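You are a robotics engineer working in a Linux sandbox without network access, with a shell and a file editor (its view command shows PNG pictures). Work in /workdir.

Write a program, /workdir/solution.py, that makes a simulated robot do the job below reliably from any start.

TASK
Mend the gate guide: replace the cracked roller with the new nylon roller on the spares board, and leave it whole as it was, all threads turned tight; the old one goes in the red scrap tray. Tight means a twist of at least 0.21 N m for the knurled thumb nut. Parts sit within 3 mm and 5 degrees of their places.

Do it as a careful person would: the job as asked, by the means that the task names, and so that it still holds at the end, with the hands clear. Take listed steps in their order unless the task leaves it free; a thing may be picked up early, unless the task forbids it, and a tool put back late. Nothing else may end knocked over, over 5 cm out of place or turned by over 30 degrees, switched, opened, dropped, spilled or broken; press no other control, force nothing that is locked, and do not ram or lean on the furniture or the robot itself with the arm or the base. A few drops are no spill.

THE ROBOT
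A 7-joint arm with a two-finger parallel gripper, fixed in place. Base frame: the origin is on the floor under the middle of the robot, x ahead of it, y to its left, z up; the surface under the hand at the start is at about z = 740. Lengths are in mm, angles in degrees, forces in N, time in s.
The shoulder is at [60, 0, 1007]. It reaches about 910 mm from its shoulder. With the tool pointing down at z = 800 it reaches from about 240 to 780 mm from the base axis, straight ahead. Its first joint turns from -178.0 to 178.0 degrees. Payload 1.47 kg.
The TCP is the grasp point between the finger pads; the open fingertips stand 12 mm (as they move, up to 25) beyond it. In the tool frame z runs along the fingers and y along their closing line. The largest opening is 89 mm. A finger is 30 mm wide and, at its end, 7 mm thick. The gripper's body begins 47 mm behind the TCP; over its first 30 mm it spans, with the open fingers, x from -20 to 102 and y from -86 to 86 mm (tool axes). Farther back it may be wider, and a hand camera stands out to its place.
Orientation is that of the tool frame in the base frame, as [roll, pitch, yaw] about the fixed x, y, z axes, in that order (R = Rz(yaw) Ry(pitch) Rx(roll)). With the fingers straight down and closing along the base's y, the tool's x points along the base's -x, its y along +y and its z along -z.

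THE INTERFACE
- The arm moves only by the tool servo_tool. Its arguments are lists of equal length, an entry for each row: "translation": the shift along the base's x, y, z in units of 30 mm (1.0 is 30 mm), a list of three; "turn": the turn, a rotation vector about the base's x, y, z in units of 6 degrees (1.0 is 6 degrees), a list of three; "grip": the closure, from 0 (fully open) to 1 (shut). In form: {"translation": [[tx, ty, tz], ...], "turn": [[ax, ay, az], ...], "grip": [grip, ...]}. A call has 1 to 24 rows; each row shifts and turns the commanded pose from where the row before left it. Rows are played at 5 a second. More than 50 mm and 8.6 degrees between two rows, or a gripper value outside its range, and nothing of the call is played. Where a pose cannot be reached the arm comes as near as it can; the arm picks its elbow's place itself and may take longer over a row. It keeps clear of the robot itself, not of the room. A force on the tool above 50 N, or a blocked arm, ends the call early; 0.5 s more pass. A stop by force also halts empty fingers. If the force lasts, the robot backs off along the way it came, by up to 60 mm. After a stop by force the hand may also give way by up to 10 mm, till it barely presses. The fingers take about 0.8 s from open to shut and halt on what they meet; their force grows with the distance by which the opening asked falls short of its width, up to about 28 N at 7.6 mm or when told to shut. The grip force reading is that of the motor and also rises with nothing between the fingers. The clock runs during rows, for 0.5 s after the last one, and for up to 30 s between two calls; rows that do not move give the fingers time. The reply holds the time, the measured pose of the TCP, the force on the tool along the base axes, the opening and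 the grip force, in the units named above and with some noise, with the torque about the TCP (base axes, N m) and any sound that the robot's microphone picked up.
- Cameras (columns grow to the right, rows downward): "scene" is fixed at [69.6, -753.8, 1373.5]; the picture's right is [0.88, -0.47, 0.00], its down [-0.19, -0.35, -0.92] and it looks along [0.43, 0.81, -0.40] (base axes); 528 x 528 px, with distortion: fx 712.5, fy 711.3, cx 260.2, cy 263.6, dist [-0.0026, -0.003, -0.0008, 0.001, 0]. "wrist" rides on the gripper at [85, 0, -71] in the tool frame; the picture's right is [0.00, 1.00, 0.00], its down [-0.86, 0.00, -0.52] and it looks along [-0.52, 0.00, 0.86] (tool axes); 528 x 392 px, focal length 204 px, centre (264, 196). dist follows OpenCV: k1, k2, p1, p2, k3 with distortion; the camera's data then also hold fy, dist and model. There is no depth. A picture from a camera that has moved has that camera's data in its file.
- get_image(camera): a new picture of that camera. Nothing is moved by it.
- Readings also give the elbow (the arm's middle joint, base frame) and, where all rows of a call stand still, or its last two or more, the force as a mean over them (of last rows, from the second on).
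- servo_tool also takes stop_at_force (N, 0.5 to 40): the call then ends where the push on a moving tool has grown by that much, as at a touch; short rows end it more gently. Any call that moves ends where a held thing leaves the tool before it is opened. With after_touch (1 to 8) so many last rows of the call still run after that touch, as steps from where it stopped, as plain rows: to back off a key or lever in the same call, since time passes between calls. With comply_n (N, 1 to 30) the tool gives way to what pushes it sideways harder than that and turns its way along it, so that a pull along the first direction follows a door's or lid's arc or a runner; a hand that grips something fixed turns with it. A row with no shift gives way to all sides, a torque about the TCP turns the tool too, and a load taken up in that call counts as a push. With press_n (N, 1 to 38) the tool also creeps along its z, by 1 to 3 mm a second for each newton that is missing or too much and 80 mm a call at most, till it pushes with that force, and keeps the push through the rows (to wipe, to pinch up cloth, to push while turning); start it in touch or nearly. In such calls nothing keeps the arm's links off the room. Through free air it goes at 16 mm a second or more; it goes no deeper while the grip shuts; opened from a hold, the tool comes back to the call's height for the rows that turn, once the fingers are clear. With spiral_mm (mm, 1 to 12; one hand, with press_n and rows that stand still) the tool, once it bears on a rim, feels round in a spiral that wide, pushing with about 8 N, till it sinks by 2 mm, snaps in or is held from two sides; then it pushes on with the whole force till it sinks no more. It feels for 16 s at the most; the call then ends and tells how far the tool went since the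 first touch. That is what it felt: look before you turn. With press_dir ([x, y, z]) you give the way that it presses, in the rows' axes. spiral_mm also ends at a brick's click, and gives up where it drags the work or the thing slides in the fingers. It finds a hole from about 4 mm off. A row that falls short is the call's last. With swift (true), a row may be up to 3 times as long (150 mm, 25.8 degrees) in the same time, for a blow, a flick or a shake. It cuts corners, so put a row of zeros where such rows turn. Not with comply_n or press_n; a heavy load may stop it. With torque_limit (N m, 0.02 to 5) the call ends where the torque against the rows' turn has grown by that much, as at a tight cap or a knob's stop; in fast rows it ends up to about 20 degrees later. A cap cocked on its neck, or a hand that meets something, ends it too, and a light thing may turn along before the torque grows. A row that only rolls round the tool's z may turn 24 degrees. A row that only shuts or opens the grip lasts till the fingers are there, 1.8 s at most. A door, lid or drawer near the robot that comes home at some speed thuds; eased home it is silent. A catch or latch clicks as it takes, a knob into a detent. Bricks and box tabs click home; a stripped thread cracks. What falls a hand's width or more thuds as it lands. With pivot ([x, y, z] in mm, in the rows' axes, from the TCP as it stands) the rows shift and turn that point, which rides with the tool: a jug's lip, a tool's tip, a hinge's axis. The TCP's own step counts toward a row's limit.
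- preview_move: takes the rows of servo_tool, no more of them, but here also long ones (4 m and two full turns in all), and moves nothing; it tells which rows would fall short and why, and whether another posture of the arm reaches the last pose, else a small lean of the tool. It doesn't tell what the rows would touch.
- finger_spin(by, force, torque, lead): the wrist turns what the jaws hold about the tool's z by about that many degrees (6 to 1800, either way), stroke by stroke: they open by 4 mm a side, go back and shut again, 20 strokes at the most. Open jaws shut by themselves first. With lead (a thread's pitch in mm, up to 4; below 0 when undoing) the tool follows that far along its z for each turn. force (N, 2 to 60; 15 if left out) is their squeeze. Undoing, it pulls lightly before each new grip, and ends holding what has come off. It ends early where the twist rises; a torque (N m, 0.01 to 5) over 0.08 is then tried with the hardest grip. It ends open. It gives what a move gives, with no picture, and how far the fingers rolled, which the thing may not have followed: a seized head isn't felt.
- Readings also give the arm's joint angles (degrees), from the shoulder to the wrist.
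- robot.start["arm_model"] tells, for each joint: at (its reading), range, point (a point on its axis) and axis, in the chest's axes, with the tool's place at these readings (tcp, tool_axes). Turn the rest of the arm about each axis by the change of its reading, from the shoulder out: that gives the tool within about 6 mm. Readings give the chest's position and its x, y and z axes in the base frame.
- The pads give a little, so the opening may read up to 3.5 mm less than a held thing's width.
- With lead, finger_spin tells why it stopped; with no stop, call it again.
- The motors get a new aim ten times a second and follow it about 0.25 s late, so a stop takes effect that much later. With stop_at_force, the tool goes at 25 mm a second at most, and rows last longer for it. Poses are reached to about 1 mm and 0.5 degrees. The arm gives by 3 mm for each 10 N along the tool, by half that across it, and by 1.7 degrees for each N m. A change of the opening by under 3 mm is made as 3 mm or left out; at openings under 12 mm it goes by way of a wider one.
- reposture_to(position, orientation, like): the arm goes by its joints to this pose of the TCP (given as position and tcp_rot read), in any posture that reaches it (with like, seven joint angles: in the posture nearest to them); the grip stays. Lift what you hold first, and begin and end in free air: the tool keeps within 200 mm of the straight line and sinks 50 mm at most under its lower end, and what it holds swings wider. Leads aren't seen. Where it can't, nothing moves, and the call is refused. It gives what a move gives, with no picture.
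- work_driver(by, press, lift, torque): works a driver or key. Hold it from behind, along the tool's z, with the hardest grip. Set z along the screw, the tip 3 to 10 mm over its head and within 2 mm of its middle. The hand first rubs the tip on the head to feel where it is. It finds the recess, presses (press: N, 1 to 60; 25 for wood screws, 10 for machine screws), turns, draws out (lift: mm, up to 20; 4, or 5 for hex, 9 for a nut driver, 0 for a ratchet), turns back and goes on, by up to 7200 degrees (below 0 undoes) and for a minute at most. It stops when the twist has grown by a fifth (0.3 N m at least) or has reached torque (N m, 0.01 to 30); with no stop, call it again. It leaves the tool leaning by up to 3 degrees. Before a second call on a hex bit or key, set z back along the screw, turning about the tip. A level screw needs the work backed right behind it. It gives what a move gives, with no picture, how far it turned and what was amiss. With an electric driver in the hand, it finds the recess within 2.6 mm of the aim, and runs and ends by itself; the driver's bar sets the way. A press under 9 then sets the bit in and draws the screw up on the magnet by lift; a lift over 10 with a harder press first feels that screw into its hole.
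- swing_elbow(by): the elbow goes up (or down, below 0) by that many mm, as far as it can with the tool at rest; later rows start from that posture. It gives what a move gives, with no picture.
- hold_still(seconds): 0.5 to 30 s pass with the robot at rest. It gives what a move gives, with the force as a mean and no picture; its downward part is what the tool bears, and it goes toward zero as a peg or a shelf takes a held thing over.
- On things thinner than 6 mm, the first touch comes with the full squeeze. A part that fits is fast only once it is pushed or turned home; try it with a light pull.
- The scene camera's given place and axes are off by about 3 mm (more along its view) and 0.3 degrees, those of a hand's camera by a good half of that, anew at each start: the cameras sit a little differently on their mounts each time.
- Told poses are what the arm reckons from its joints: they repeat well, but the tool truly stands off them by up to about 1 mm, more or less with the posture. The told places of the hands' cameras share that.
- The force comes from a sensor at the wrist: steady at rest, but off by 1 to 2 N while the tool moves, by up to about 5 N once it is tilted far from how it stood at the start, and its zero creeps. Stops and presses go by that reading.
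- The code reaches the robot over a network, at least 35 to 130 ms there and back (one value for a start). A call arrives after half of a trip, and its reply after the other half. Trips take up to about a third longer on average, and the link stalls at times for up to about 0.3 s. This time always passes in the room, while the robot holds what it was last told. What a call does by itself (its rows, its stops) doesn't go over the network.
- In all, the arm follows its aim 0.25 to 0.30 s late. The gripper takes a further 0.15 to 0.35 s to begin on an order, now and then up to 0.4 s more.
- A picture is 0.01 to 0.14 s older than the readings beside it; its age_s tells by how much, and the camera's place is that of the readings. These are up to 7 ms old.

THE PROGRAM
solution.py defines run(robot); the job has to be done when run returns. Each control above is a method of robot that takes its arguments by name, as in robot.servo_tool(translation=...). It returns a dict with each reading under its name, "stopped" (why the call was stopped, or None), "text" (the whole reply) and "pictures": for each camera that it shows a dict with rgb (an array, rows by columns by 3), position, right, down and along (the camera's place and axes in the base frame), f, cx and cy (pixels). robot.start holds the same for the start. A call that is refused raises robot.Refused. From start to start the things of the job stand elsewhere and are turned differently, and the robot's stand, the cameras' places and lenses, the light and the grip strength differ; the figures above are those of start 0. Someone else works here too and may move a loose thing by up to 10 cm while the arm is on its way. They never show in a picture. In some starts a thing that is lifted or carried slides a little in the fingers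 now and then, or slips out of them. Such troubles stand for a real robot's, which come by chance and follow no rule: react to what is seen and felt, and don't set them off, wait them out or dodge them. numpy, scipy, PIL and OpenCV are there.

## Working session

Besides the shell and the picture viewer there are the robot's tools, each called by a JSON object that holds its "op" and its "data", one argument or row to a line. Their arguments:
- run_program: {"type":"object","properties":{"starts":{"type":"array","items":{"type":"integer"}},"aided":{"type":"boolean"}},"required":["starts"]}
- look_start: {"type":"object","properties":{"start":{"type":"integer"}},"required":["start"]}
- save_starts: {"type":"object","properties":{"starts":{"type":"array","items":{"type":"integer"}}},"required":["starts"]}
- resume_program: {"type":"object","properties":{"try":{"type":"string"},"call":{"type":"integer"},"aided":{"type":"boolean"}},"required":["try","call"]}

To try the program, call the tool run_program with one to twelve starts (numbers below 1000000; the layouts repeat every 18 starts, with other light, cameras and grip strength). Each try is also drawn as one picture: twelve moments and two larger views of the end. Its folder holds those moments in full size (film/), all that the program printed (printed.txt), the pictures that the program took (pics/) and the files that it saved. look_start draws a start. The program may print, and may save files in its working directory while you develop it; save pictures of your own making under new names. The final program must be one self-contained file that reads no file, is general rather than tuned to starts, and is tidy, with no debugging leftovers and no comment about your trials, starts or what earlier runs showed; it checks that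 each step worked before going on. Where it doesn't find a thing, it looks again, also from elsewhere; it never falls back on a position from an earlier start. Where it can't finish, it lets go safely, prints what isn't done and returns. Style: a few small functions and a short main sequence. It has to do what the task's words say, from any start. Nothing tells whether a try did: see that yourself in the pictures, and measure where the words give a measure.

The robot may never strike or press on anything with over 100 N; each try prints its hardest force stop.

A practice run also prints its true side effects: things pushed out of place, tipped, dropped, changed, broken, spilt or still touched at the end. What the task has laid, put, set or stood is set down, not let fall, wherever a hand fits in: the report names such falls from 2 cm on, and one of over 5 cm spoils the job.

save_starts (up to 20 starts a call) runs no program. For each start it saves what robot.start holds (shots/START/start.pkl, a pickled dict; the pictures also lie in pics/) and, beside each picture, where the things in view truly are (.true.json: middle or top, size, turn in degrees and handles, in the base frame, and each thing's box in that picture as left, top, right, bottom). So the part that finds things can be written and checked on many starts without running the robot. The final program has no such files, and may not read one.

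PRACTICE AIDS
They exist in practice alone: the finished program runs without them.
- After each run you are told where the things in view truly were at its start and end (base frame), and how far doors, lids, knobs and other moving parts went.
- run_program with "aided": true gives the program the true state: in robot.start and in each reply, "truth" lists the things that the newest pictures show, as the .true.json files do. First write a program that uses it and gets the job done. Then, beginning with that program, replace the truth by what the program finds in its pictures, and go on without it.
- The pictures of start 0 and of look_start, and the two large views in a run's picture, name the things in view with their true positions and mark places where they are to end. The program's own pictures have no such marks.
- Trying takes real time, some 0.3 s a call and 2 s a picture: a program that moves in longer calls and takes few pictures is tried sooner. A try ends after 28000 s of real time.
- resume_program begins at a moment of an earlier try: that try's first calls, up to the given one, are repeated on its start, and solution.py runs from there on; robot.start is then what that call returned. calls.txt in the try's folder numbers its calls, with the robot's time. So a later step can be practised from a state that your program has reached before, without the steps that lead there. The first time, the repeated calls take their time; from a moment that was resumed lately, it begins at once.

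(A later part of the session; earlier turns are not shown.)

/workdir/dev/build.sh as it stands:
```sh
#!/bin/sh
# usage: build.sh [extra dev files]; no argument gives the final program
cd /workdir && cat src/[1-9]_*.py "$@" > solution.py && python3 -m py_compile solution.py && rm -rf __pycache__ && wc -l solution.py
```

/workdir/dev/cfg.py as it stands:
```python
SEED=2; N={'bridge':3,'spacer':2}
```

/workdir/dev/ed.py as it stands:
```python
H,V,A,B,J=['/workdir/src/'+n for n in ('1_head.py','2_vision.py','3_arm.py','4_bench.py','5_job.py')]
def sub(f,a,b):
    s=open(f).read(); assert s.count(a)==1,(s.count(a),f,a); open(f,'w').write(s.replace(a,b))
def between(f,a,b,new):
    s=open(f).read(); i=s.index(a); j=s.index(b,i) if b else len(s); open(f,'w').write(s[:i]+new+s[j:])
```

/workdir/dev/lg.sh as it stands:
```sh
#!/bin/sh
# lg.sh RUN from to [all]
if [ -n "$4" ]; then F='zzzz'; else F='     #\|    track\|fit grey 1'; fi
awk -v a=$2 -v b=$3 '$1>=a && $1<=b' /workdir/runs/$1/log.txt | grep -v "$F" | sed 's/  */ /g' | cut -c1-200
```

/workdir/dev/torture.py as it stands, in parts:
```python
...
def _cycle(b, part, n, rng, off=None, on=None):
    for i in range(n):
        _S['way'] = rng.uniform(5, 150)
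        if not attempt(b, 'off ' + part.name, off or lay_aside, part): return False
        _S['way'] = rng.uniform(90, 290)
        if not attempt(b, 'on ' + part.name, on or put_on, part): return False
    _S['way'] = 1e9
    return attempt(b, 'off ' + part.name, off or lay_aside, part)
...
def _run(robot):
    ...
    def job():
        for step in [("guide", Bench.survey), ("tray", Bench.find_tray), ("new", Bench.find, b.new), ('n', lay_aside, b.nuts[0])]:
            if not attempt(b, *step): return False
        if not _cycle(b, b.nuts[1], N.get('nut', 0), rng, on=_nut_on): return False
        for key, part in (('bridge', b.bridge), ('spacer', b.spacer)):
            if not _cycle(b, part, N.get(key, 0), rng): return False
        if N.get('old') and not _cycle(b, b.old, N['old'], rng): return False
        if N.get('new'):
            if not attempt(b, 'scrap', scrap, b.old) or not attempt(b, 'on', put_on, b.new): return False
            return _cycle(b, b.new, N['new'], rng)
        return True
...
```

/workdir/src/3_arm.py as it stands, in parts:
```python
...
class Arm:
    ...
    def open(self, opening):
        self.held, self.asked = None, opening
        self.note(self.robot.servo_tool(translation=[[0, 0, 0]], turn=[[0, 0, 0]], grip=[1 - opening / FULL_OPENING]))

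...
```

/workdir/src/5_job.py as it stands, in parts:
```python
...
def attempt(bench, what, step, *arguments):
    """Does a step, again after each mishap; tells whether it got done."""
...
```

{"op": "resume_program", "data": {
  "try": "032_start16",
  "call": 1021,
  "aided": true
}}

```text
start 16: the program ran to its end; ended at 2093 s after 77 calls; force stops 0; side effects: none; picture: runs/034_start16/film.png
truly, at the start (base frame, mm): gate guide base middle [559.0, 275.0, 789.0], turned -88.0 degrees; nylon roller middle [557.0, 320.0, 786.0], turned -88.0 degrees; roller spacer middle [557.0, 320.0, 812.0], turned -88.0 degrees; nylon roller middle [643.0, 517.0, 775.0], turned -92.0 degrees; roller spacer middle [561.0, 230.0, 812.0], turned -88.0 degrees; guide bridge middle [559.0, 275.0, 823.0], turned -88.0 degrees; knurled thumb nut middle [557.0, 320.0, 835.0], turned -88.0 degrees; knurled thumb nut middle [561.0, 230.0, 835.0], turned -88.0 degrees; cracked roller middle [561.0, 230.0, 786.0], turned -88.0 degrees; guide scrap top [593.0, -11.0, 744.0], turned -93.0 degrees; red scrap tray middle [593.0, -11.0, 757.0], turned -93.0 degrees
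truly, at the end (base frame, mm): gate guide base middle [559.0, 275.0, 789.0], turned -88.0 degrees; nylon roller middle [557.0, 320.0, 786.0], turned -88.0 degrees; roller spacer middle [557.0, 320.0, 812.0], turned -88.0 degrees; nylon roller middle [643.0, 517.0, 775.0], turned -92.0 degrees; roller spacer middle [561.0, 230.0, 812.0], turned 15.0 degrees; guide bridge middle [399.0, 275.0, 744.0], turned -141.0 degrees; knurled thumb nut middle [401.0, 370.0, 748.0], turned -18.0 degrees; knurled thumb nut middle [433.0, 161.0, 748.0], turned 126.0 degrees; cracked roller middle [561.0, 230.0, 786.0], turned -88.0 degrees; guide scrap top [593.0, -11.0, 744.0], turned -93.0 degrees; red scrap tray middle [593.0, -11.0, 757.0], turned -93.0 degrees
2093 END True
```

```bash
cd /workdir; python3 - <<'E'
exec(open('/workdir/dev/ed.py').read())
T='/workdir/dev/torture.py'
sub(T,"        if N.get('old') and not _cycle(b, b.old, N['old'], rng): return False\n","")
sub(T,"            if not attempt(b, 'scrap', scrap, b.old) or not attempt(b, 'on', put_on, b.new): return False\n","""            _S['way'] = rng.uniform(40, 330)
            if not attempt(b, 'scrap', scrap, b.old): return False
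            _S['way'] = rng.uniform(10, 330)
            if not attempt(b, 'on', put_on, b.new): return False
""")
E
echo "SEED=3; N={'new':2}" > dev/cfg.py; dev/build.sh dev/hook.py dev/cfg.py dev/torture.py
```

```text
1297 solution.py
```

{"op": "run_program", "data": {
  "starts": [0,2,5,9,10,12,13,15,17,8],
  "aided": true
}}

```text
start 0: the program ran to its end; ended at 1821 s after 811 calls; force stops 0; side effects: guide roller1 is still touched; picture: runs/035_start0/film.png
truly, at the start (base frame, mm): gate guide base middle [610.0, 250.0, 789.0], turned -60.0 degrees; nylon roller middle [587.0, 289.0, 786.0], turned -60.0 degrees; roller spacer middle [587.0, 289.0, 812.0], turned -60.0 degrees; nylon roller middle [633.0, 547.0, 775.0], turned -29.0 degrees; roller spacer middle [632.0, 211.0, 812.0], turned -60.0 degrees; guide bridge middle [610.0, 250.0, 823.0], turned -60.0 degrees; knurled thumb nut middle [587.0, 289.0, 835.0], turned -60.0 degrees; knurled thumb nut middle [632.0, 211.0, 835.0], turned -60.0 degrees; cracked roller middle [632.0, 211.0, 786.0], turned -60.0 degrees; guide scrap top [664.0, 22.0, 744.0], turned -82.0 degrees; red scrap tray middle [664.0, 22.0, 757.0], turned -82.0 degrees
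truly, at the end (base frame, mm): gate guide base middle [609.0, 250.0, 789.0], turned -60.0 degrees; nylon roller middle [587.0, 288.0, 786.0], turned -60.0 degrees; roller spacer middle [587.0, 288.0, 812.0], turned -60.0 degrees; nylon roller middle [386.0, 522.0, 760.0], turned 176.0 degrees; roller spacer middle [466.0, 42.0, 746.0], turned -60.0 degrees; guide bridge middle [481.0, 186.0, 744.0], turned -96.0 degrees; knurled thumb nut middle [418.0, 265.0, 748.0], turned 129.0 degrees; knurled thumb nut middle [530.0, 73.0, 748.0], turned -22.0 degrees; cracked roller middle [666.0, 20.0, 764.0], turned -58.0 degrees; guide scrap top [664.0, 22.0, 744.0], turned -82.0 degrees; spares board middle [673.0, 550.0, 747.0], turned -98.0 degrees
565 off bridge: the fingers don't hold it
715 scrap: the fingers don't hold it
885 on: it has moved
984 on: the fingers don't hold it
1166 off new roller: the fingers don't hold it
1307 on new roller: the fingers don't hold it
1463 off new roller: the fingers don't hold it
1600 on new roller: the fingers don't hold it
1744 off new roller: something is under it
1753 off new roller: something is under it
1768 off new roller: something is under it
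1777 off new roller: something is under it
1788 off new roller: something is under it
1801 away: something is under it
1811 away: something is under it
1821 away: something is under it
1821 away: there is no free place for it
1821 away: there is no free place for it
1821 END False

start 2: the program ran to its end; ended at 1179 s after 538 calls; force stops 0; side effects: none; picture: runs/035_start2/film.png
truly, at the start (base frame, mm): gate guide base middle [506.0, 410.0, 789.0], turned -87.0 degrees; nylon roller middle [503.0, 455.0, 786.0], turned -87.0 degrees; roller spacer middle [503.0, 455.0, 812.0], turned -87.0 degrees; nylon roller middle [611.0, 574.0, 760.0], turned -171.0 degrees; roller spacer middle [508.0, 365.0, 812.0], turned -87.0 degrees; guide bridge middle [506.0, 410.0, 823.0], turned -87.0 degrees; knurled thumb nut middle [503.0, 455.0, 835.0], turned -87.0 degrees; knurled thumb nut middle [508.0, 365.0, 835.0], turned -87.0 degrees; cracked roller middle [508.0, 365.0, 786.0], turned -87.0 degrees; guide scrap top [592.0, 160.0, 744.0], turned -78.0 degrees; red scrap tray middle [592.0, 160.0, 757.0], turned -78.0 degrees
truly, at the end (base frame, mm): gate guide base middle [506.0, 410.0, 789.0], turned -87.0 degrees; nylon roller middle [503.0, 455.0, 786.0], turned -87.0 degrees; roller spacer middle [503.0, 455.0, 812.0], turned -87.0 degrees; nylon roller middle [611.0, 574.0, 760.0], turned -171.0 degrees; roller spacer middle [441.0, 251.0, 746.0], turned -87.0 degrees; guide bridge middle [347.0, 394.0, 744.0], turned -126.0 degrees; knurled thumb nut middle [346.0, 505.0, 748.0], turned 172.0 degrees; knurled thumb nut middle [378.0, 297.0, 748.0], turned 151.0 degrees; cracked roller middle [673.0, 520.0, 760.0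], turned -23.0 degrees
620 scrap: the fingers don't hold it
939 scrap: it isn't to be seen
1014 scrap: the scrap tray isn't to be seen
1095 scrap: the scrap tray isn't to be seen
1177 scrap: the scrap tray isn't to be seen
1179 END False

start 5: the program ran to its end; ended at 1418 s after 616 calls; force stops 0; side effects: none; picture: runs/035_start5/film.png
truly, at the start (base frame, mm): gate guide base middle [190.0, -486.0, 789.0], turned -116.0 degrees; nylon roller middle [210.0, -446.0, 786.0], turned -116.0 degrees; roller spacer middle [210.0, -446.0, 812.0], turned -116.0 degrees; nylon roller middle [330.0, -583.0, 760.0], turned -148.0 degrees; roller spacer middle [170.0, -526.0, 812.0], turned -116.0 degrees; guide bridge middle [190.0, -486.0, 823.0], turned -116.0 degrees; knurled thumb nut middle [210.0, -446.0, 835.0], turned -116.0 degrees; knurled thumb nut middle [170.0, -526.0, 835.0], turned -116.0 degrees; cracked roller middle [170.0, -526.0, 786.0], turned -116.0 degrees; guide scrap top [-14.0, -527.0, 744.0], turned 171.0 degrees; spares board middle [492.0, -525.0, 747.0], turned 175.0 degrees
truly, at the end (base frame, mm): gate guide base middle [189.0, -485.0, 789.0], turned -116.0 degrees; nylon roller middle [208.0, -445.0, 786.0], turned -116.0 degrees; roller spacer middle [208.0, -445.0, 812.0], turned -116.0 degrees; nylon roller middle [-98.0, -391.0, 760.0], turned 100.0 degrees; roller spacer middle [-51.0, -679.0, 746.0], turned -116.0 degrees; guide bridge middle [13.0, -359.0, 744.0], turned -116.0 degrees; knurled thumb nut middle [109.0, -343.0, 748.0], turned 105.0 degrees; knurled thumb nut middle [93.0, -421.0, 748.0], turned 103.0 degrees; cracked roller middle [31.0, -526.0, 764.0], turned -116.0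 degrees; guide scrap top [-14.0, -527.0, 744.0], turned 171.0 degrees; red scrap tray middle [-14.0, -527.0, 757.0], turned 171.0 degrees
592 scrap: the fingers don't hold it
703 on: the fingers don't hold it
831 off new roller: the fingers don't hold it
960 on new roller: the fingers don't hold it
1132 off new roller: the fingers don't hold it
1257 on new roller: the fingers don't hold it
1418 END True

start 9: the program ran to its end; ended at 1828 s after 783 calls; force stops 0; side effects: none; picture: runs/035_start9/film.png
truly, at the start (base frame, mm): gate guide base middle [584.0, 320.0, 789.0], turned -95.0 degrees; nylon roller middle [588.0, 365.0, 786.0], turned -95.0 degrees; roller spacer middle [588.0, 365.0, 812.0], turned -95.0 degrees; nylon roller middle [590.0, 668.0, 775.0], turned 22.0 degrees; roller spacer middle [580.0, 275.0, 812.0], turned -95.0 degrees; guide bridge middle [584.0, 320.0, 823.0], turned -95.0 degrees; knurled thumb nut middle [588.0, 365.0, 835.0], turned -95.0 degrees; knurled thumb nut middle [580.0, 275.0, 835.0], turned -95.0 degrees; cracked roller middle [580.0, 275.0, 786.0], turned -95.0 degrees; guide scrap top [659.0, 87.0, 744.0], turned -100.0 degrees
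truly, at the end (base frame, mm): gate guide base middle [584.0, 320.0, 789.0], turned -95.0 degrees; nylon roller middle [588.0, 365.0, 786.0], turned -95.0 degrees; roller spacer middle [588.0, 365.0, 812.0], turned -95.0 degrees; nylon roller middle [424.0, 112.0, 760.0], turned -43.0 degrees; roller spacer middle [489.0, 160.0, 746.0], turned -95.0 degrees; guide bridge middle [440.0, 336.0, 744.0], turned -139.0 degrees; knurled thumb nut middle [441.0, 449.0, 748.0], turned -65.0 degrees; knurled thumb nut middle [457.0, 221.0, 755.0], turned 150.0 degrees; cracked roller middle [660.0, 88.0, 764.0], turned -120.0 degrees; guide scrap top [659.0, 87.0, 744.0], turned -100.0 degrees; red scrap tray middle [659.0, 87.0, 757.0], turned -100.0 degrees
620 off thumb nut: the fingers don't hold it
796 scrap: the fingers don't hold it
975 on: the fingers don't hold it
1152 off new roller: the fingers don't hold it
1295 on new roller: the fingers don't hold it
1552 off new roller: the fingers don't hold it
1682 on new roller: the fingers don't hold it
1828 END True

start 10: the program ran to its end; ended at 1502 s after 660 calls; force stops 0; side effects: none; picture: runs/035_start10/film.png
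truly, at the start (base frame, mm): gate guide base middle [552.0, 301.0, 789.0], turned -96.0 degrees; nylon roller middle [556.0, 346.0, 786.0], turned -96.0 degrees; roller spacer middle [556.0, 346.0, 812.0], turned -96.0 degrees; nylon roller middle [576.0, 495.0, 760.0], turned -126.0 degrees; roller spacer middle [547.0, 256.0, 812.0], turned -96.0 degrees; guide bridge middle [552.0, 301.0, 823.0], turned -96.0 degrees; knurled thumb nut middle [556.0, 346.0, 835.0], turned -96.0 degrees; knurled thumb nut middle [547.0, 256.0, 835.0], turned -96.0 degrees; cracked roller middle [547.0, 256.0, 786.0], turned -96.0 degrees; guide scrap top [588.0, 83.0, 744.0], turned -110.0 degrees
truly, at the end (base frame, mm): gate guide base middle [552.0, 301.0, 789.0], turned -96.0 degrees; nylon roller middle [556.0, 346.0, 786.0], turned -96.0 degrees; roller spacer middle [556.0, 346.0, 812.0], turned -96.0 degrees; nylon roller middle [342.0, 444.0, 760.0], turned -161.0 degrees; roller spacer middle [440.0, 141.0, 746.0], turned -95.0 degrees; guide bridge middle [408.0, 317.0, 744.0], turned -138.0 degrees; knurled thumb nut middle [408.0, 428.0, 748.0], turned 179.0 degrees; knurled thumb nut middle [408.0, 205.0, 748.0], turned -67.0 degrees; cracked roller middle [590.0, 83.0, 764.0], turned -60.0 degrees; guide scrap top [588.0, 83.0, 744.0], turned -110.0 degrees
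619 scrap: the fingers don't hold it
792 on: the fingers don't hold it
897 on: something is in the fingers' way
1138 off new roller: the fingers don't hold it
1270 on new roller: the fingers don't hold it
1463 off new roller: something is under it
1473 off new roller: something is under it
1482 off new roller: something is under it
1491 off new roller: something is under it
1496 off new roller: the fingers don't hold it
1502 END False

start 12: the program ran to its end; ended at 1608 s after 694 calls; force stops 0; side effects: guide roller1 is still touched; picture: runs/035_start12/film.png
truly, at the start (base frame, mm): gate guide base middle [251.0, -466.0, 789.0], turned -175.0 degrees; nylon roller middle [296.0, -462.0, 786.0], turned -175.0 degrees; roller spacer middle [296.0, -462.0, 812.0], turned -175.0 degrees; nylon roller middle [254.0, -590.0, 760.0], turned 144.0 degrees; roller spacer middle [206.0, -469.0, 812.0], turned -175.0 degrees; guide bridge middle [251.0, -466.0, 823.0], turned -175.0 degrees; knurled thumb nut middle [296.0, -462.0, 835.0], turned -175.0 degrees; knurled thumb nut middle [206.0, -469.0, 835.0], turned -175.0 degrees; cracked roller middle [206.0, -469.0, 786.0], turned -175.0 degrees; guide scrap top [-8.0, -557.0, 744.0], turned -172.0 degrees; red scrap tray middle [-8.0, -557.0, 757.0], turned -172.0 degrees; leaflet middle [260.0, -750.0, 873.0], turned 180.0 degrees
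truly, at the end (base frame, mm): gate guide base middle [251.0, -464.0, 789.0], turned -175.0 degrees; nylon roller middle [23.0, -340.0, 776.0], turned 66.0 degrees; roller spacer middle [73.0, -387.0, 746.0], turned -168.0 degrees; knurled thumb nut middle [118.0, -319.0, 748.0], turned 140.0 degrees; cracked roller middle [-7.0, -557.0, 764.0], turned -175.0 degrees; guide scrap top [-8.0, -557.0, 744.0], turned -172.0 degrees; red scrap tray middle [-8.0, -557.0, 757.0], turned -172.0 degrees
618 scrap: the fingers don't hold it
776 on: the fingers don't hold it
973 off new roller: the fingers don't hold it
1141 on new roller: it has moved
1242 on new roller: the fingers don't hold it
1391 off new roller: the fingers don't hold it
1565 off new roller: something is under it
1576 off new roller: something is under it
1576 off new roller: row 1 steps farther than a row can; nothing moved
1576 off new roller: row 1 steps farther than a row can; nothing moved
1576 away: row 1 steps farther than a row can; nothing moved
1576 away: row 1 steps farther than a row can; nothing moved
1576 away: row 1 steps farther than a row can; nothing moved
1576 away: row 1 steps farther than a row can; nothing moved
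1576 away: row 1 steps farther than a row can; nothing moved
1576 END False

start 13: the program ran to its end; ended at 3020 s after 1392 calls; force stops 0; side effects: none; picture: runs/035_start13/film.png
truly, at the start (base frame, mm): gate guide base middle [542.0, 311.0, 789.0], turned -121.0 degrees; nylon roller middle [565.0, 350.0, 786.0], turned -121.0 degrees; roller spacer middle [565.0, 350.0, 812.0], turned -121.0 degrees; nylon roller middle [613.0, 530.0, 775.0], turned 27.0 degrees; roller spacer middle [519.0, 272.0, 812.0], turned -121.0 degrees; guide bridge middle [542.0, 311.0, 823.0], turned -121.0 degrees; knurled thumb nut middle [565.0, 350.0, 835.0], turned -121.0 degrees; knurled thumb nut middle [519.0, 272.0, 835.0], turned -121.0 degrees; cracked roller middle [519.0, 272.0, 786.0], turned -121.0 degrees; guide scrap top [595.0, 23.0, 744.0], turned -77.0 degrees; red scrap tray middle [595.0, 23.0, 757.0], turned -77.0 degrees
truly, at the end (base frame, mm): gate guide base middle [542.0, 311.0, 789.0], turned -121.0 degrees; nylon roller middle [565.0, 349.0, 786.0], turned -121.0 degrees; roller spacer middle [565.0, 349.0, 812.0], turned -121.0 degrees; roller spacer middle [399.0, 230.0, 746.0], turned -121.0 degrees; guide bridge middle [399.0, 374.0, 744.0], turned 168.0 degrees; knurled thumb nut middle [430.0, 454.0, 748.0], turned -158.0 degrees; knurled thumb nut middle [365.0, 294.0, 748.0], turned -160.0 degrees; cracked roller middle [595.0, 22.0, 764.0], turned -133.0 degrees; guide scrap top [595.0, 23.0, 744.0], turned -77.0 degrees; red scrap tray middle [595.0, 23.0, 757.0], turned -77.0 degrees
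594 scrap: the fingers don't hold it
755 on: the fingers don't hold it
910 off new roller: the fingers don't hold it
1020 on new roller: the fingers don't hold it
1194 off new roller: the fingers don't hold it
1313 on new roller: the fingers don't hold it
1789 on new roller: it isn't to be seen
2233 on new roller: it isn't to be seen
2590 on new roller: it isn't to be seen
3012 on new roller: it isn't to be seen
3020 END False

start 15: the program ran to its end; ended at 1700 s after 754 calls; force stops 0; side effects: none; picture: runs/035_start15/film.png
truly, at the start (base frame, mm): gate guide base middle [658.0, 283.0, 789.0], turned -97.0 degrees; nylon roller middle [664.0, 328.0, 786.0], turned -97.0 degrees; nylon roller middle [726.0, 565.0, 775.0], turned -35.0 degrees; guide bridge middle [658.0, 283.0, 823.0], turned -97.0 degrees; knurled thumb nut middle [664.0, 328.0, 835.0], turned -97.0 degrees; knurled thumb nut middle [652.0, 239.0, 835.0], turned -97.0 degrees; cracked roller middle [652.0, 239.0, 786.0], turned -97.0 degrees; guide scrap top [664.0, -30.0, 744.0], turned -77.0 degrees; red scrap tray middle [664.0, -30.0, 757.0], turned -77.0 degrees
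truly, at the end (base frame, mm): gate guide base middle [658.0, 283.0, 789.0], turned -97.0 degrees; nylon roller middle [664.0, 327.0, 786.0], turned -97.0 degrees; nylon roller middle [483.0, 91.0, 760.0], turned -155.0 degrees; roller spacer middle [547.0, 139.0, 746.0], turned -97.0 degrees; guide bridge middle [501.0, 300.0, 744.0], turned -146.0 degrees; knurled thumb nut middle [514.0, 411.0, 748.0], turned -50.0 degrees; knurled thumb nut middle [515.0, 202.0, 748.0], turned 122.0 degrees; cracked roller middle [665.0, -31.0, 764.0], turned -98.0 degrees; guide scrap top [664.0, -30.0, 744.0], turned -77.0 degrees; red scrap tray middle [664.0, -30.0, 757.0], turned -77.0 degrees
677 scrap: the fingers don't hold it
834 on: it has moved
925 on: the fingers don't hold it
1058 off new roller: the fingers don't hold it
1184 on new roller: the fingers don't hold it
1388 off new roller: the fingers don't hold it
1515 on new roller: the fingers don't hold it
1700 END True

start 17: the program ran to its end; ended at 1664 s after 723 calls; force stops 0; side effects: none; picture: runs/035_start17/film.png
truly, at the start (base frame, mm): gate guide base middle [470.0, 307.0, 789.0], turned -65.0 degrees; nylon roller middle [451.0, 348.0, 786.0], turned -65.0 degrees; roller spacer middle [451.0, 348.0, 812.0], turned -65.0 degrees; nylon roller middle [572.0, 467.0, 760.0], turned -1.0 degrees; roller spacer middle [488.0, 267.0, 812.0], turned -65.0 degrees; guide bridge middle [470.0, 307.0, 823.0], turned -65.0 degrees; knurled thumb nut middle [451.0, 348.0, 835.0], turned -65.0 degrees; knurled thumb nut middle [488.0, 267.0, 835.0], turned -65.0 degrees; cracked roller middle [488.0, 267.0, 786.0], turned -65.0 degrees; guide scrap top [562.0, 81.0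, 744.0], turned -62.0 degrees
truly, at the end (base frame, mm): gate guide base middle [466.0, 305.0, 789.0], turned -67.0 degrees; nylon roller middle [448.0, 346.0, 786.0], turned -67.0 degrees; roller spacer middle [448.0, 346.0, 812.0], turned -67.0 degrees; nylon roller middle [404.0, 146.0, 760.0], turned 56.0 degrees; roller spacer middle [357.0, 83.0, 746.0], turned -60.0 degrees; guide bridge middle [325.0, 242.0, 744.0], turned 162.0 degrees; knurled thumb nut middle [320.0, 178.0, 748.0], turned -29.0 degrees; cracked roller middle [569.0, 80.0, 764.0], turned 124.0 degrees; guide scrap top [562.0, 81.0, 744.0], turned -62.0 degrees; red scrap tray middle [562.0, 81.0, 757.0], turned -62.0 degrees
645 scrap: the fingers don't hold it
772 on: the fingers don't hold it
917 off new roller: the fingers don't hold it
1285 on new roller: the fingers don't hold it
1432 off new roller: the fingers don't hold it
1568 on new roller: the fingers don't hold it
1664 END True

start 8: the program ran to its end; ended at 2424 s after 1230 calls; force stops 0; side effects: none; picture: runs/035_start8/film.png
truly, at the start (base frame, mm): gate guide base middle [578.0, 247.0, 789.0], turned -74.0 degrees; nylon roller middle [565.0, 290.0, 786.0], turned -74.0 degrees; roller spacer middle [565.0, 290.0, 812.0], turned -74.0 degrees; nylon roller middle [602.0, 484.0, 775.0], turned 148.0 degrees; roller spacer middle [590.0, 203.0, 812.0], turned -74.0 degrees; guide bridge middle [578.0, 247.0, 823.0], turned -74.0 degrees; knurled thumb nut middle [565.0, 290.0, 835.0], turned -74.0 degrees; knurled thumb nut middle [590.0, 203.0, 835.0], turned -74.0 degrees; cracked roller middle [590.0, 203.0, 786.0], turned -74.0 degrees; guide scrap top [661.0, 28.0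, 744.0], turned -91.0 degrees; red scrap tray middle [661.0, 28.0, 757.0], turned -91.0 degrees
truly, at the end (base frame, mm): gate guide base middle [576.0, 246.0, 789.0], turned -74.0 degrees; nylon roller middle [564.0, 289.0, 786.0], turned -66.0 degrees; roller spacer middle [564.0, 289.0, 812.0], turned -68.0 degrees; nylon roller middle [570.0, 248.0, 772.0], turned 171.0 degrees; roller spacer middle [498.0, 39.0, 746.0], turned -74.0 degrees; guide bridge middle [434.0, 213.0, 744.0], turned 150.0 degrees; knurled thumb nut middle [401.0, 311.0, 748.0], turned -107.0 degrees; knurled thumb nut middle [461.0, 98.0, 748.0], turned 49.0 degrees; cracked roller middle [669.0, 48.0, 764.0], turned 57.0 degrees; guide scrap top [661.0, 27.0, 744.0], turned -90.0 degrees
781 scrap: the fingers don't hold it
1154 scrap: it isn't to be seen
1539 scrap: it isn't to be seen
1801 on: the fingers don't hold it
1929 off new roller: the fingers don't hold it
2047 on new roller: the fingers don't hold it
2185 on new roller: the fingers don't hold it
2282 on new roller: the fingers don't hold it
2352 on new roller: there is no room to take hold of it
2417 on new roller: there is no room to take hold of it
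2424 END False
```

```bash
cd /workdir; dev/lg.sh 035_start0 1722 1754 all | grep -v "hyp\|patches\|preview\|fit \|track" | cut -c1-190 | tail -22; echo;  dev/lg.sh 035_start12 1555 1577 all | grep -v "hyp\|patches\|preview\|fit \|track" | cut -c1-190 | head -20
```

```text
1722.4 #767 servo_ 4 [632.1, 209.8, 868.4] [-179.6, 0.0, 119.9] F [1.0, -1.4, 0.0] Mz 0.02 w 57.9 j [-1, 0, -100] 
1723.5 #768 servo_ 2 [631.7, 209.8, 868.7] [179.7, 0.2, 119.9] F [0.9, -1.3, 0.2] Mz 0.02 w 57.9 j [-1, 0, -100] 
1726.7 #769 servo_ 13 5 [631.6, 209.6, 807.6] [-179.6, 0.0, 119.9] F [0.9, -1.1, 0.2] Mz 0.02 w 57.9 j [0, 0, -100] 
1728.7 #770 servo_ 1 [631.7, 209.6, 807.9] [-179.6, 0.0, 119.9] F [1.7, -0.9, 0.5] Mz 0.02 w 39.0 j [0, 0, -100] 
1732.3 #771 servo_ 15 9 [631.6, 209.3, 881.6] [179.9, -0.3, 119.9] F [0.9, -1.2, -0.3] Mz 0.01 w 39.0 j [-1, 1, -100] 
1732.3 < free_spot = [529.99 -7.17 781.9 119.98 0. ] cpu 3.4
1732.3 > set_down [529.99 -7.17 781.9 119.98 0. ]
1737.8 #773 servo_ 5 9 [631.6, 209.9, 903.3] [179.9, -0.3, 119.9] F [1.0, -1.1, -0.3] Mz 0.02 w 39.0 j [-1, 1, -100] 
1741.8 #774 servo_ 17 [530.4, -7.1, 803.3] [-179.7, 0.2, 120.1] F [0.9, -1.3, -0.2] Mz 0.02 w 39.0 j [-6, 2, -122] 
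1743.0 #775 servo_ 10 2.5 [530.6, -7.3, 801.8] [179.9, -0.1, 120.1] F [1.0, -1.1, 0.7] Mz 0.03 w 39.0 j [-5, 2, -123] stopped in row 3: the force on the tool changed by as much as was asked;
1744.0 #776 servo_ 10 4 [530.5, -7.2, 801.8] [179.9, -0.1, 120.1] F [1.0, -1.3, 0.5] Mz 0.03 w 39.0 j [-5, 2, -123] stopped in row 3: the force on the tool changed by as much as was asked; t
1744.0 PRINT off new roller: something is under it
1744.0 < free_spot = [401.99 -7.17 781.9 119.98 0. ] cpu 3.3
1744.0 > set_down [401.99 -7.17 781.9 119.98 0. ]
1748.5 #778 servo_ 1 9 [530.3, -7.0, 803.6] [179.9, -0.1, 120.1] F [0.9, -1.0, -0.4] Mz 0.03 w 39.0 j [-5, 2, -123] 
1751.1 #779 servo_ 10 [401.3, -7.6, 804.2] [-179.7, 0.2, 120.1] F [1.2, -1.2, -0.2] Mz 0.02 w 39.0 j [-6, -2, -120] 
1752.3 #780 servo_ 11 2.5 [402.0, -7.8, 801.8] [179.8, -0.1, 120.1] F [1.1, -1.1, 0.2] Mz 0.02 w 39.0 j [-6, -1, -121] stopped in row 3: the force on the tool changed by as much as was asked
1753.4 #781 servo_ 10 4 [401.7, -7.7, 801.8] [179.9, -0.1, 120.1] F [0.6, -1.2, 1.1] Mz 0.03 w 39.0 j [-6, -1, -121] stopped in row 3: the force on the tool changed by as much as was asked; 
1753.4 PRINT off new roller: something is under it
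1753.4 < free_spot = [433.99 344.83 781.9 119.98 0. ] cpu 5.6
1753.4 > set_down [433.99 344.83 781.9 119.98 0. ]

1556.8 #671 servo_ 8 9 [80.1, -240.7, 808.1] [179.8, 27.9, -99.6] F [-0.6, -0.2, -0.6] Mz -0.05 w 39.3 j [0, 5, 7] 
1560.8 #672 servo_ 15 [56.0, -263.4, 809.1] [-179.6, -20.8, -63.9] F [-0.6, -0.2, -0.3] Mz 0.03 w 39.3 j [-79, -81, 9] 
1565.3 #673 servo_ 19 2.5 [56.0, -263.4, 809.0] [-179.5, -20.8, -63.5] F [-0.6, -0.3, -0.3] Mz 0.03 w 39.3 j [-80, -81, 8] 
1565.3 PRINT off new roller: something is under it
1565.3 < free_spot = [ 1.31 -392.93 767.22 -129.18 62. ] cpu 2.9
1565.3 > set_down [ 1.31 -392.93 767.22 -129.18 62. ]
1570.5 #678 servo_ 11 [50.0, -277.4, 810.7] [179.9, -25.3, -70.5] F [-0.8, -0.2, -0.2] Mz 0.05 w 39.3 j [-86, -93, 19] 
1571.6 #679 servo_ 24 2.5 [49.4, -277.9, 809.4] [-179.9, -25.7, -71.1] F [-0.6, -0.4, -0.4] Mz 0.04 w 39.3 j [-87, -94, 19] 
1576.5 #680 servo_ 21 2.5 [26.4, -333.7, 786.7] [168.5, -39.6, -92.1] F [-0.8, -0.3, -0.2] Mz 0.05 w 39.3 j [-99, -140, 76] 
1576.5 PRINT off new roller: something is under it
1576.5 < free_spot = [ -86.58 -422.99 767.22 -78.51 62. ] cpu 4.2
1576.5 > set_down [ -86.58 -422.99 767.22 -78.51 62. ]
1576.5 PRINT off new roller: row 1 steps farther than a row can; nothing moved
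1576.5 < free_spot = [ -86.58 -422.99 767.22 -78.51 62. ] cpu 3.9
1576.5 > set_down [ -86.58 -422.99 767.22 -78.51 62. ]
1576.5 PRINT off new roller: row 1 steps farther than a row can; nothing moved
1576.5 < free_spot = [ -86.58 -422.99 767.22 -78.51 62. ] cpu 2.9
1576.5 > set_down [ -86.58 -422.99 767.22 -78.51 62. ]
1576.5 PRINT away: row 1 steps farther than a row can; nothing moved
1576.5 < free_spot = [ -86.58 -422.99 767.22 -78.51 62. ] cpu 3.4
```

```bash
cd /workdir; dev/lg.sh 035_start2 617 800 | grep -v "preview\|fit \|track" | awk '!/hyp/ || $NF>0.5' | cut -c1-175 | head -32; dev/lg.sh 035_start2 930 1000 all| grep -v "hyp\|preview\|track" | cut -c1-175 | tail -12
```

```text
 618.6 PRINT DROP cracked roller at [-219. -62. 840.]
 620.2 PRINT scrap: the fingers don't hold it
 628.4 pic 25 examine call 187
 632.0 pic 26 examine call 190
 632.0 < patches thumb nut[345.8 505.83 751. 93.3 0.2 ] = ([345.8 505.83 751. 0. 0. ]) TRUTH [346.0, 505.0, 748.0] 172.0 0 cpu 0.1
 632.0 hyp [346.3 504.29 751. 93.3 0. ] q 0.75
 632.0 hyp [346.48 503.7 748.63 93.3 0. ] q 0.74
 632.0 hyp [346.35 503.93 749.28 93.3 0. ] q 0.76
 632.0 hyp [346.48 503.7 748.63 93.3 0. ] q 0.74
 632.0 hyp [346.62 503.35 746. 93.3 0. ] q 0.67
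 632.0 hyp [346.48 503.7 748.63 93.3 0. ] q 0.74
 632.0 hyp [345.72 505.28 754.14 91.95 45. ] q 0.70
 632.0 hyp [346.28 504.53 750.16 86.3 45. ] q 0.65
 632.0 hyp [346.49 504.53 749.62 78.9 45. ] q 0.64
 632.0 hyp [346.46 504.51 749.69 78.08 45. ] q 0.64
 632.0 hyp [346.49 504.45 749.14 80.73 45. ] q 0.63
 632.0 hyp [346.43 504.48 749.74 79.44 45. ] q 0.65
 632.0 hyp [345.38 505.28 754.14 130.61 45. ] q 0.68
 632.0 hyp [345.89 504.49 751.13 128.99 45. ] q 0.71
 632.0 hyp [345.86 504.9 751.77 119.54 45. ] q 0.71
 632.0 hyp [346.07 504.6 750.62 108.86 45. ] q 0.71
 632.0 hyp [346.36 504.23 749.14 116.02 45. ] q 0.67
 632.0 hyp [346.12 504.53 750.44 102.05 45. ] q 0.69
 632.0 hyp [345.01 505.04 754.14 176.28 45. ] q 0.63
 632.0 hyp [344.95 505.03 753.95 168.83 45. ] q 0.64
 632.0 hyp [345.71 504.14 750.68 176.66 45. ] q 0.59
 632.0 hyp [345.84 503.75 749.38 170.61 45. ] q 0.58
 632.0 hyp [345.96 503.78 749.14 170.48 45. ] q 0.57
 632.0 hyp [345.98 504.08 750.1 150.22 45. ] q 0.67
 632.0 hyp [349.37 504.11 757.64 320.97 45. ] q 0.54
 632.0 hyp [347.89 504.56 754.14 366.12 45. ] q 0.55
 632.0 hyp [348.3 504.3 752.95 364.98 45. ] q 0.55
 986.6 > scrap cracked roller[651.57 532.21 760. 459.44 90. ]
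 986.6 > find_tray 
 989.9 #390 servo_ 24 [-137.4, 273.9, 996.0] [-180.0, -13.4, -12.5] F [0.2, -0.2, -0.6] Mz -0.01 w 88.8 j [-34, -18, 156] 
 990.8 #391 servo_ 13 [-137.4, 273.9, 995.9] [-180.0, -13.4, -12.5] F [0.1, -0.1, -0.5] Mz -0.02 w 88.8 j [-34, -18, 156] 
 991.9 pic 86 overview call 393
 991.9 < patches tray[592.66 159.88 757.5 102.32 0. ] = () TRUTH none cpu 0.3
 994.4 #394 servo_ 24 [-137.4, 273.9, 995.9] [-180.0, -13.4, -12.5] F [0.1, -0.2, -0.6] Mz -0.02 w 88.8 j [-34, -18, 156] 
 995.2 #395 servo_ 13 [-137.4, 273.9, 995.9] [-180.0, -13.4, -12.5] F [0.2, -0.3, -0.5] Mz -0.01 w 88.8 j [-34, -18, 156] 
 996.3 pic 87 overview call 397
 996.3 < patches tray[592.66 159.88 757.5 102.32 0. ] = () TRUTH none cpu 0.2
 998.6 #398 servo_ 24 [-137.4, 273.9, 995.9] [-180.0, -13.4, -12.5] F [0.2, -0.2, -0.5] Mz -0.02 w 88.8 j [-34, -18, 156] 
 999.5 #399 servo_ 9 [-137.4, 273.9, 995.9] [-180.0, -13.4, -12.5] F [0.3, -0.2, -0.4] Mz -0.02 w 88.8 j [-34, -18, 156] 
```

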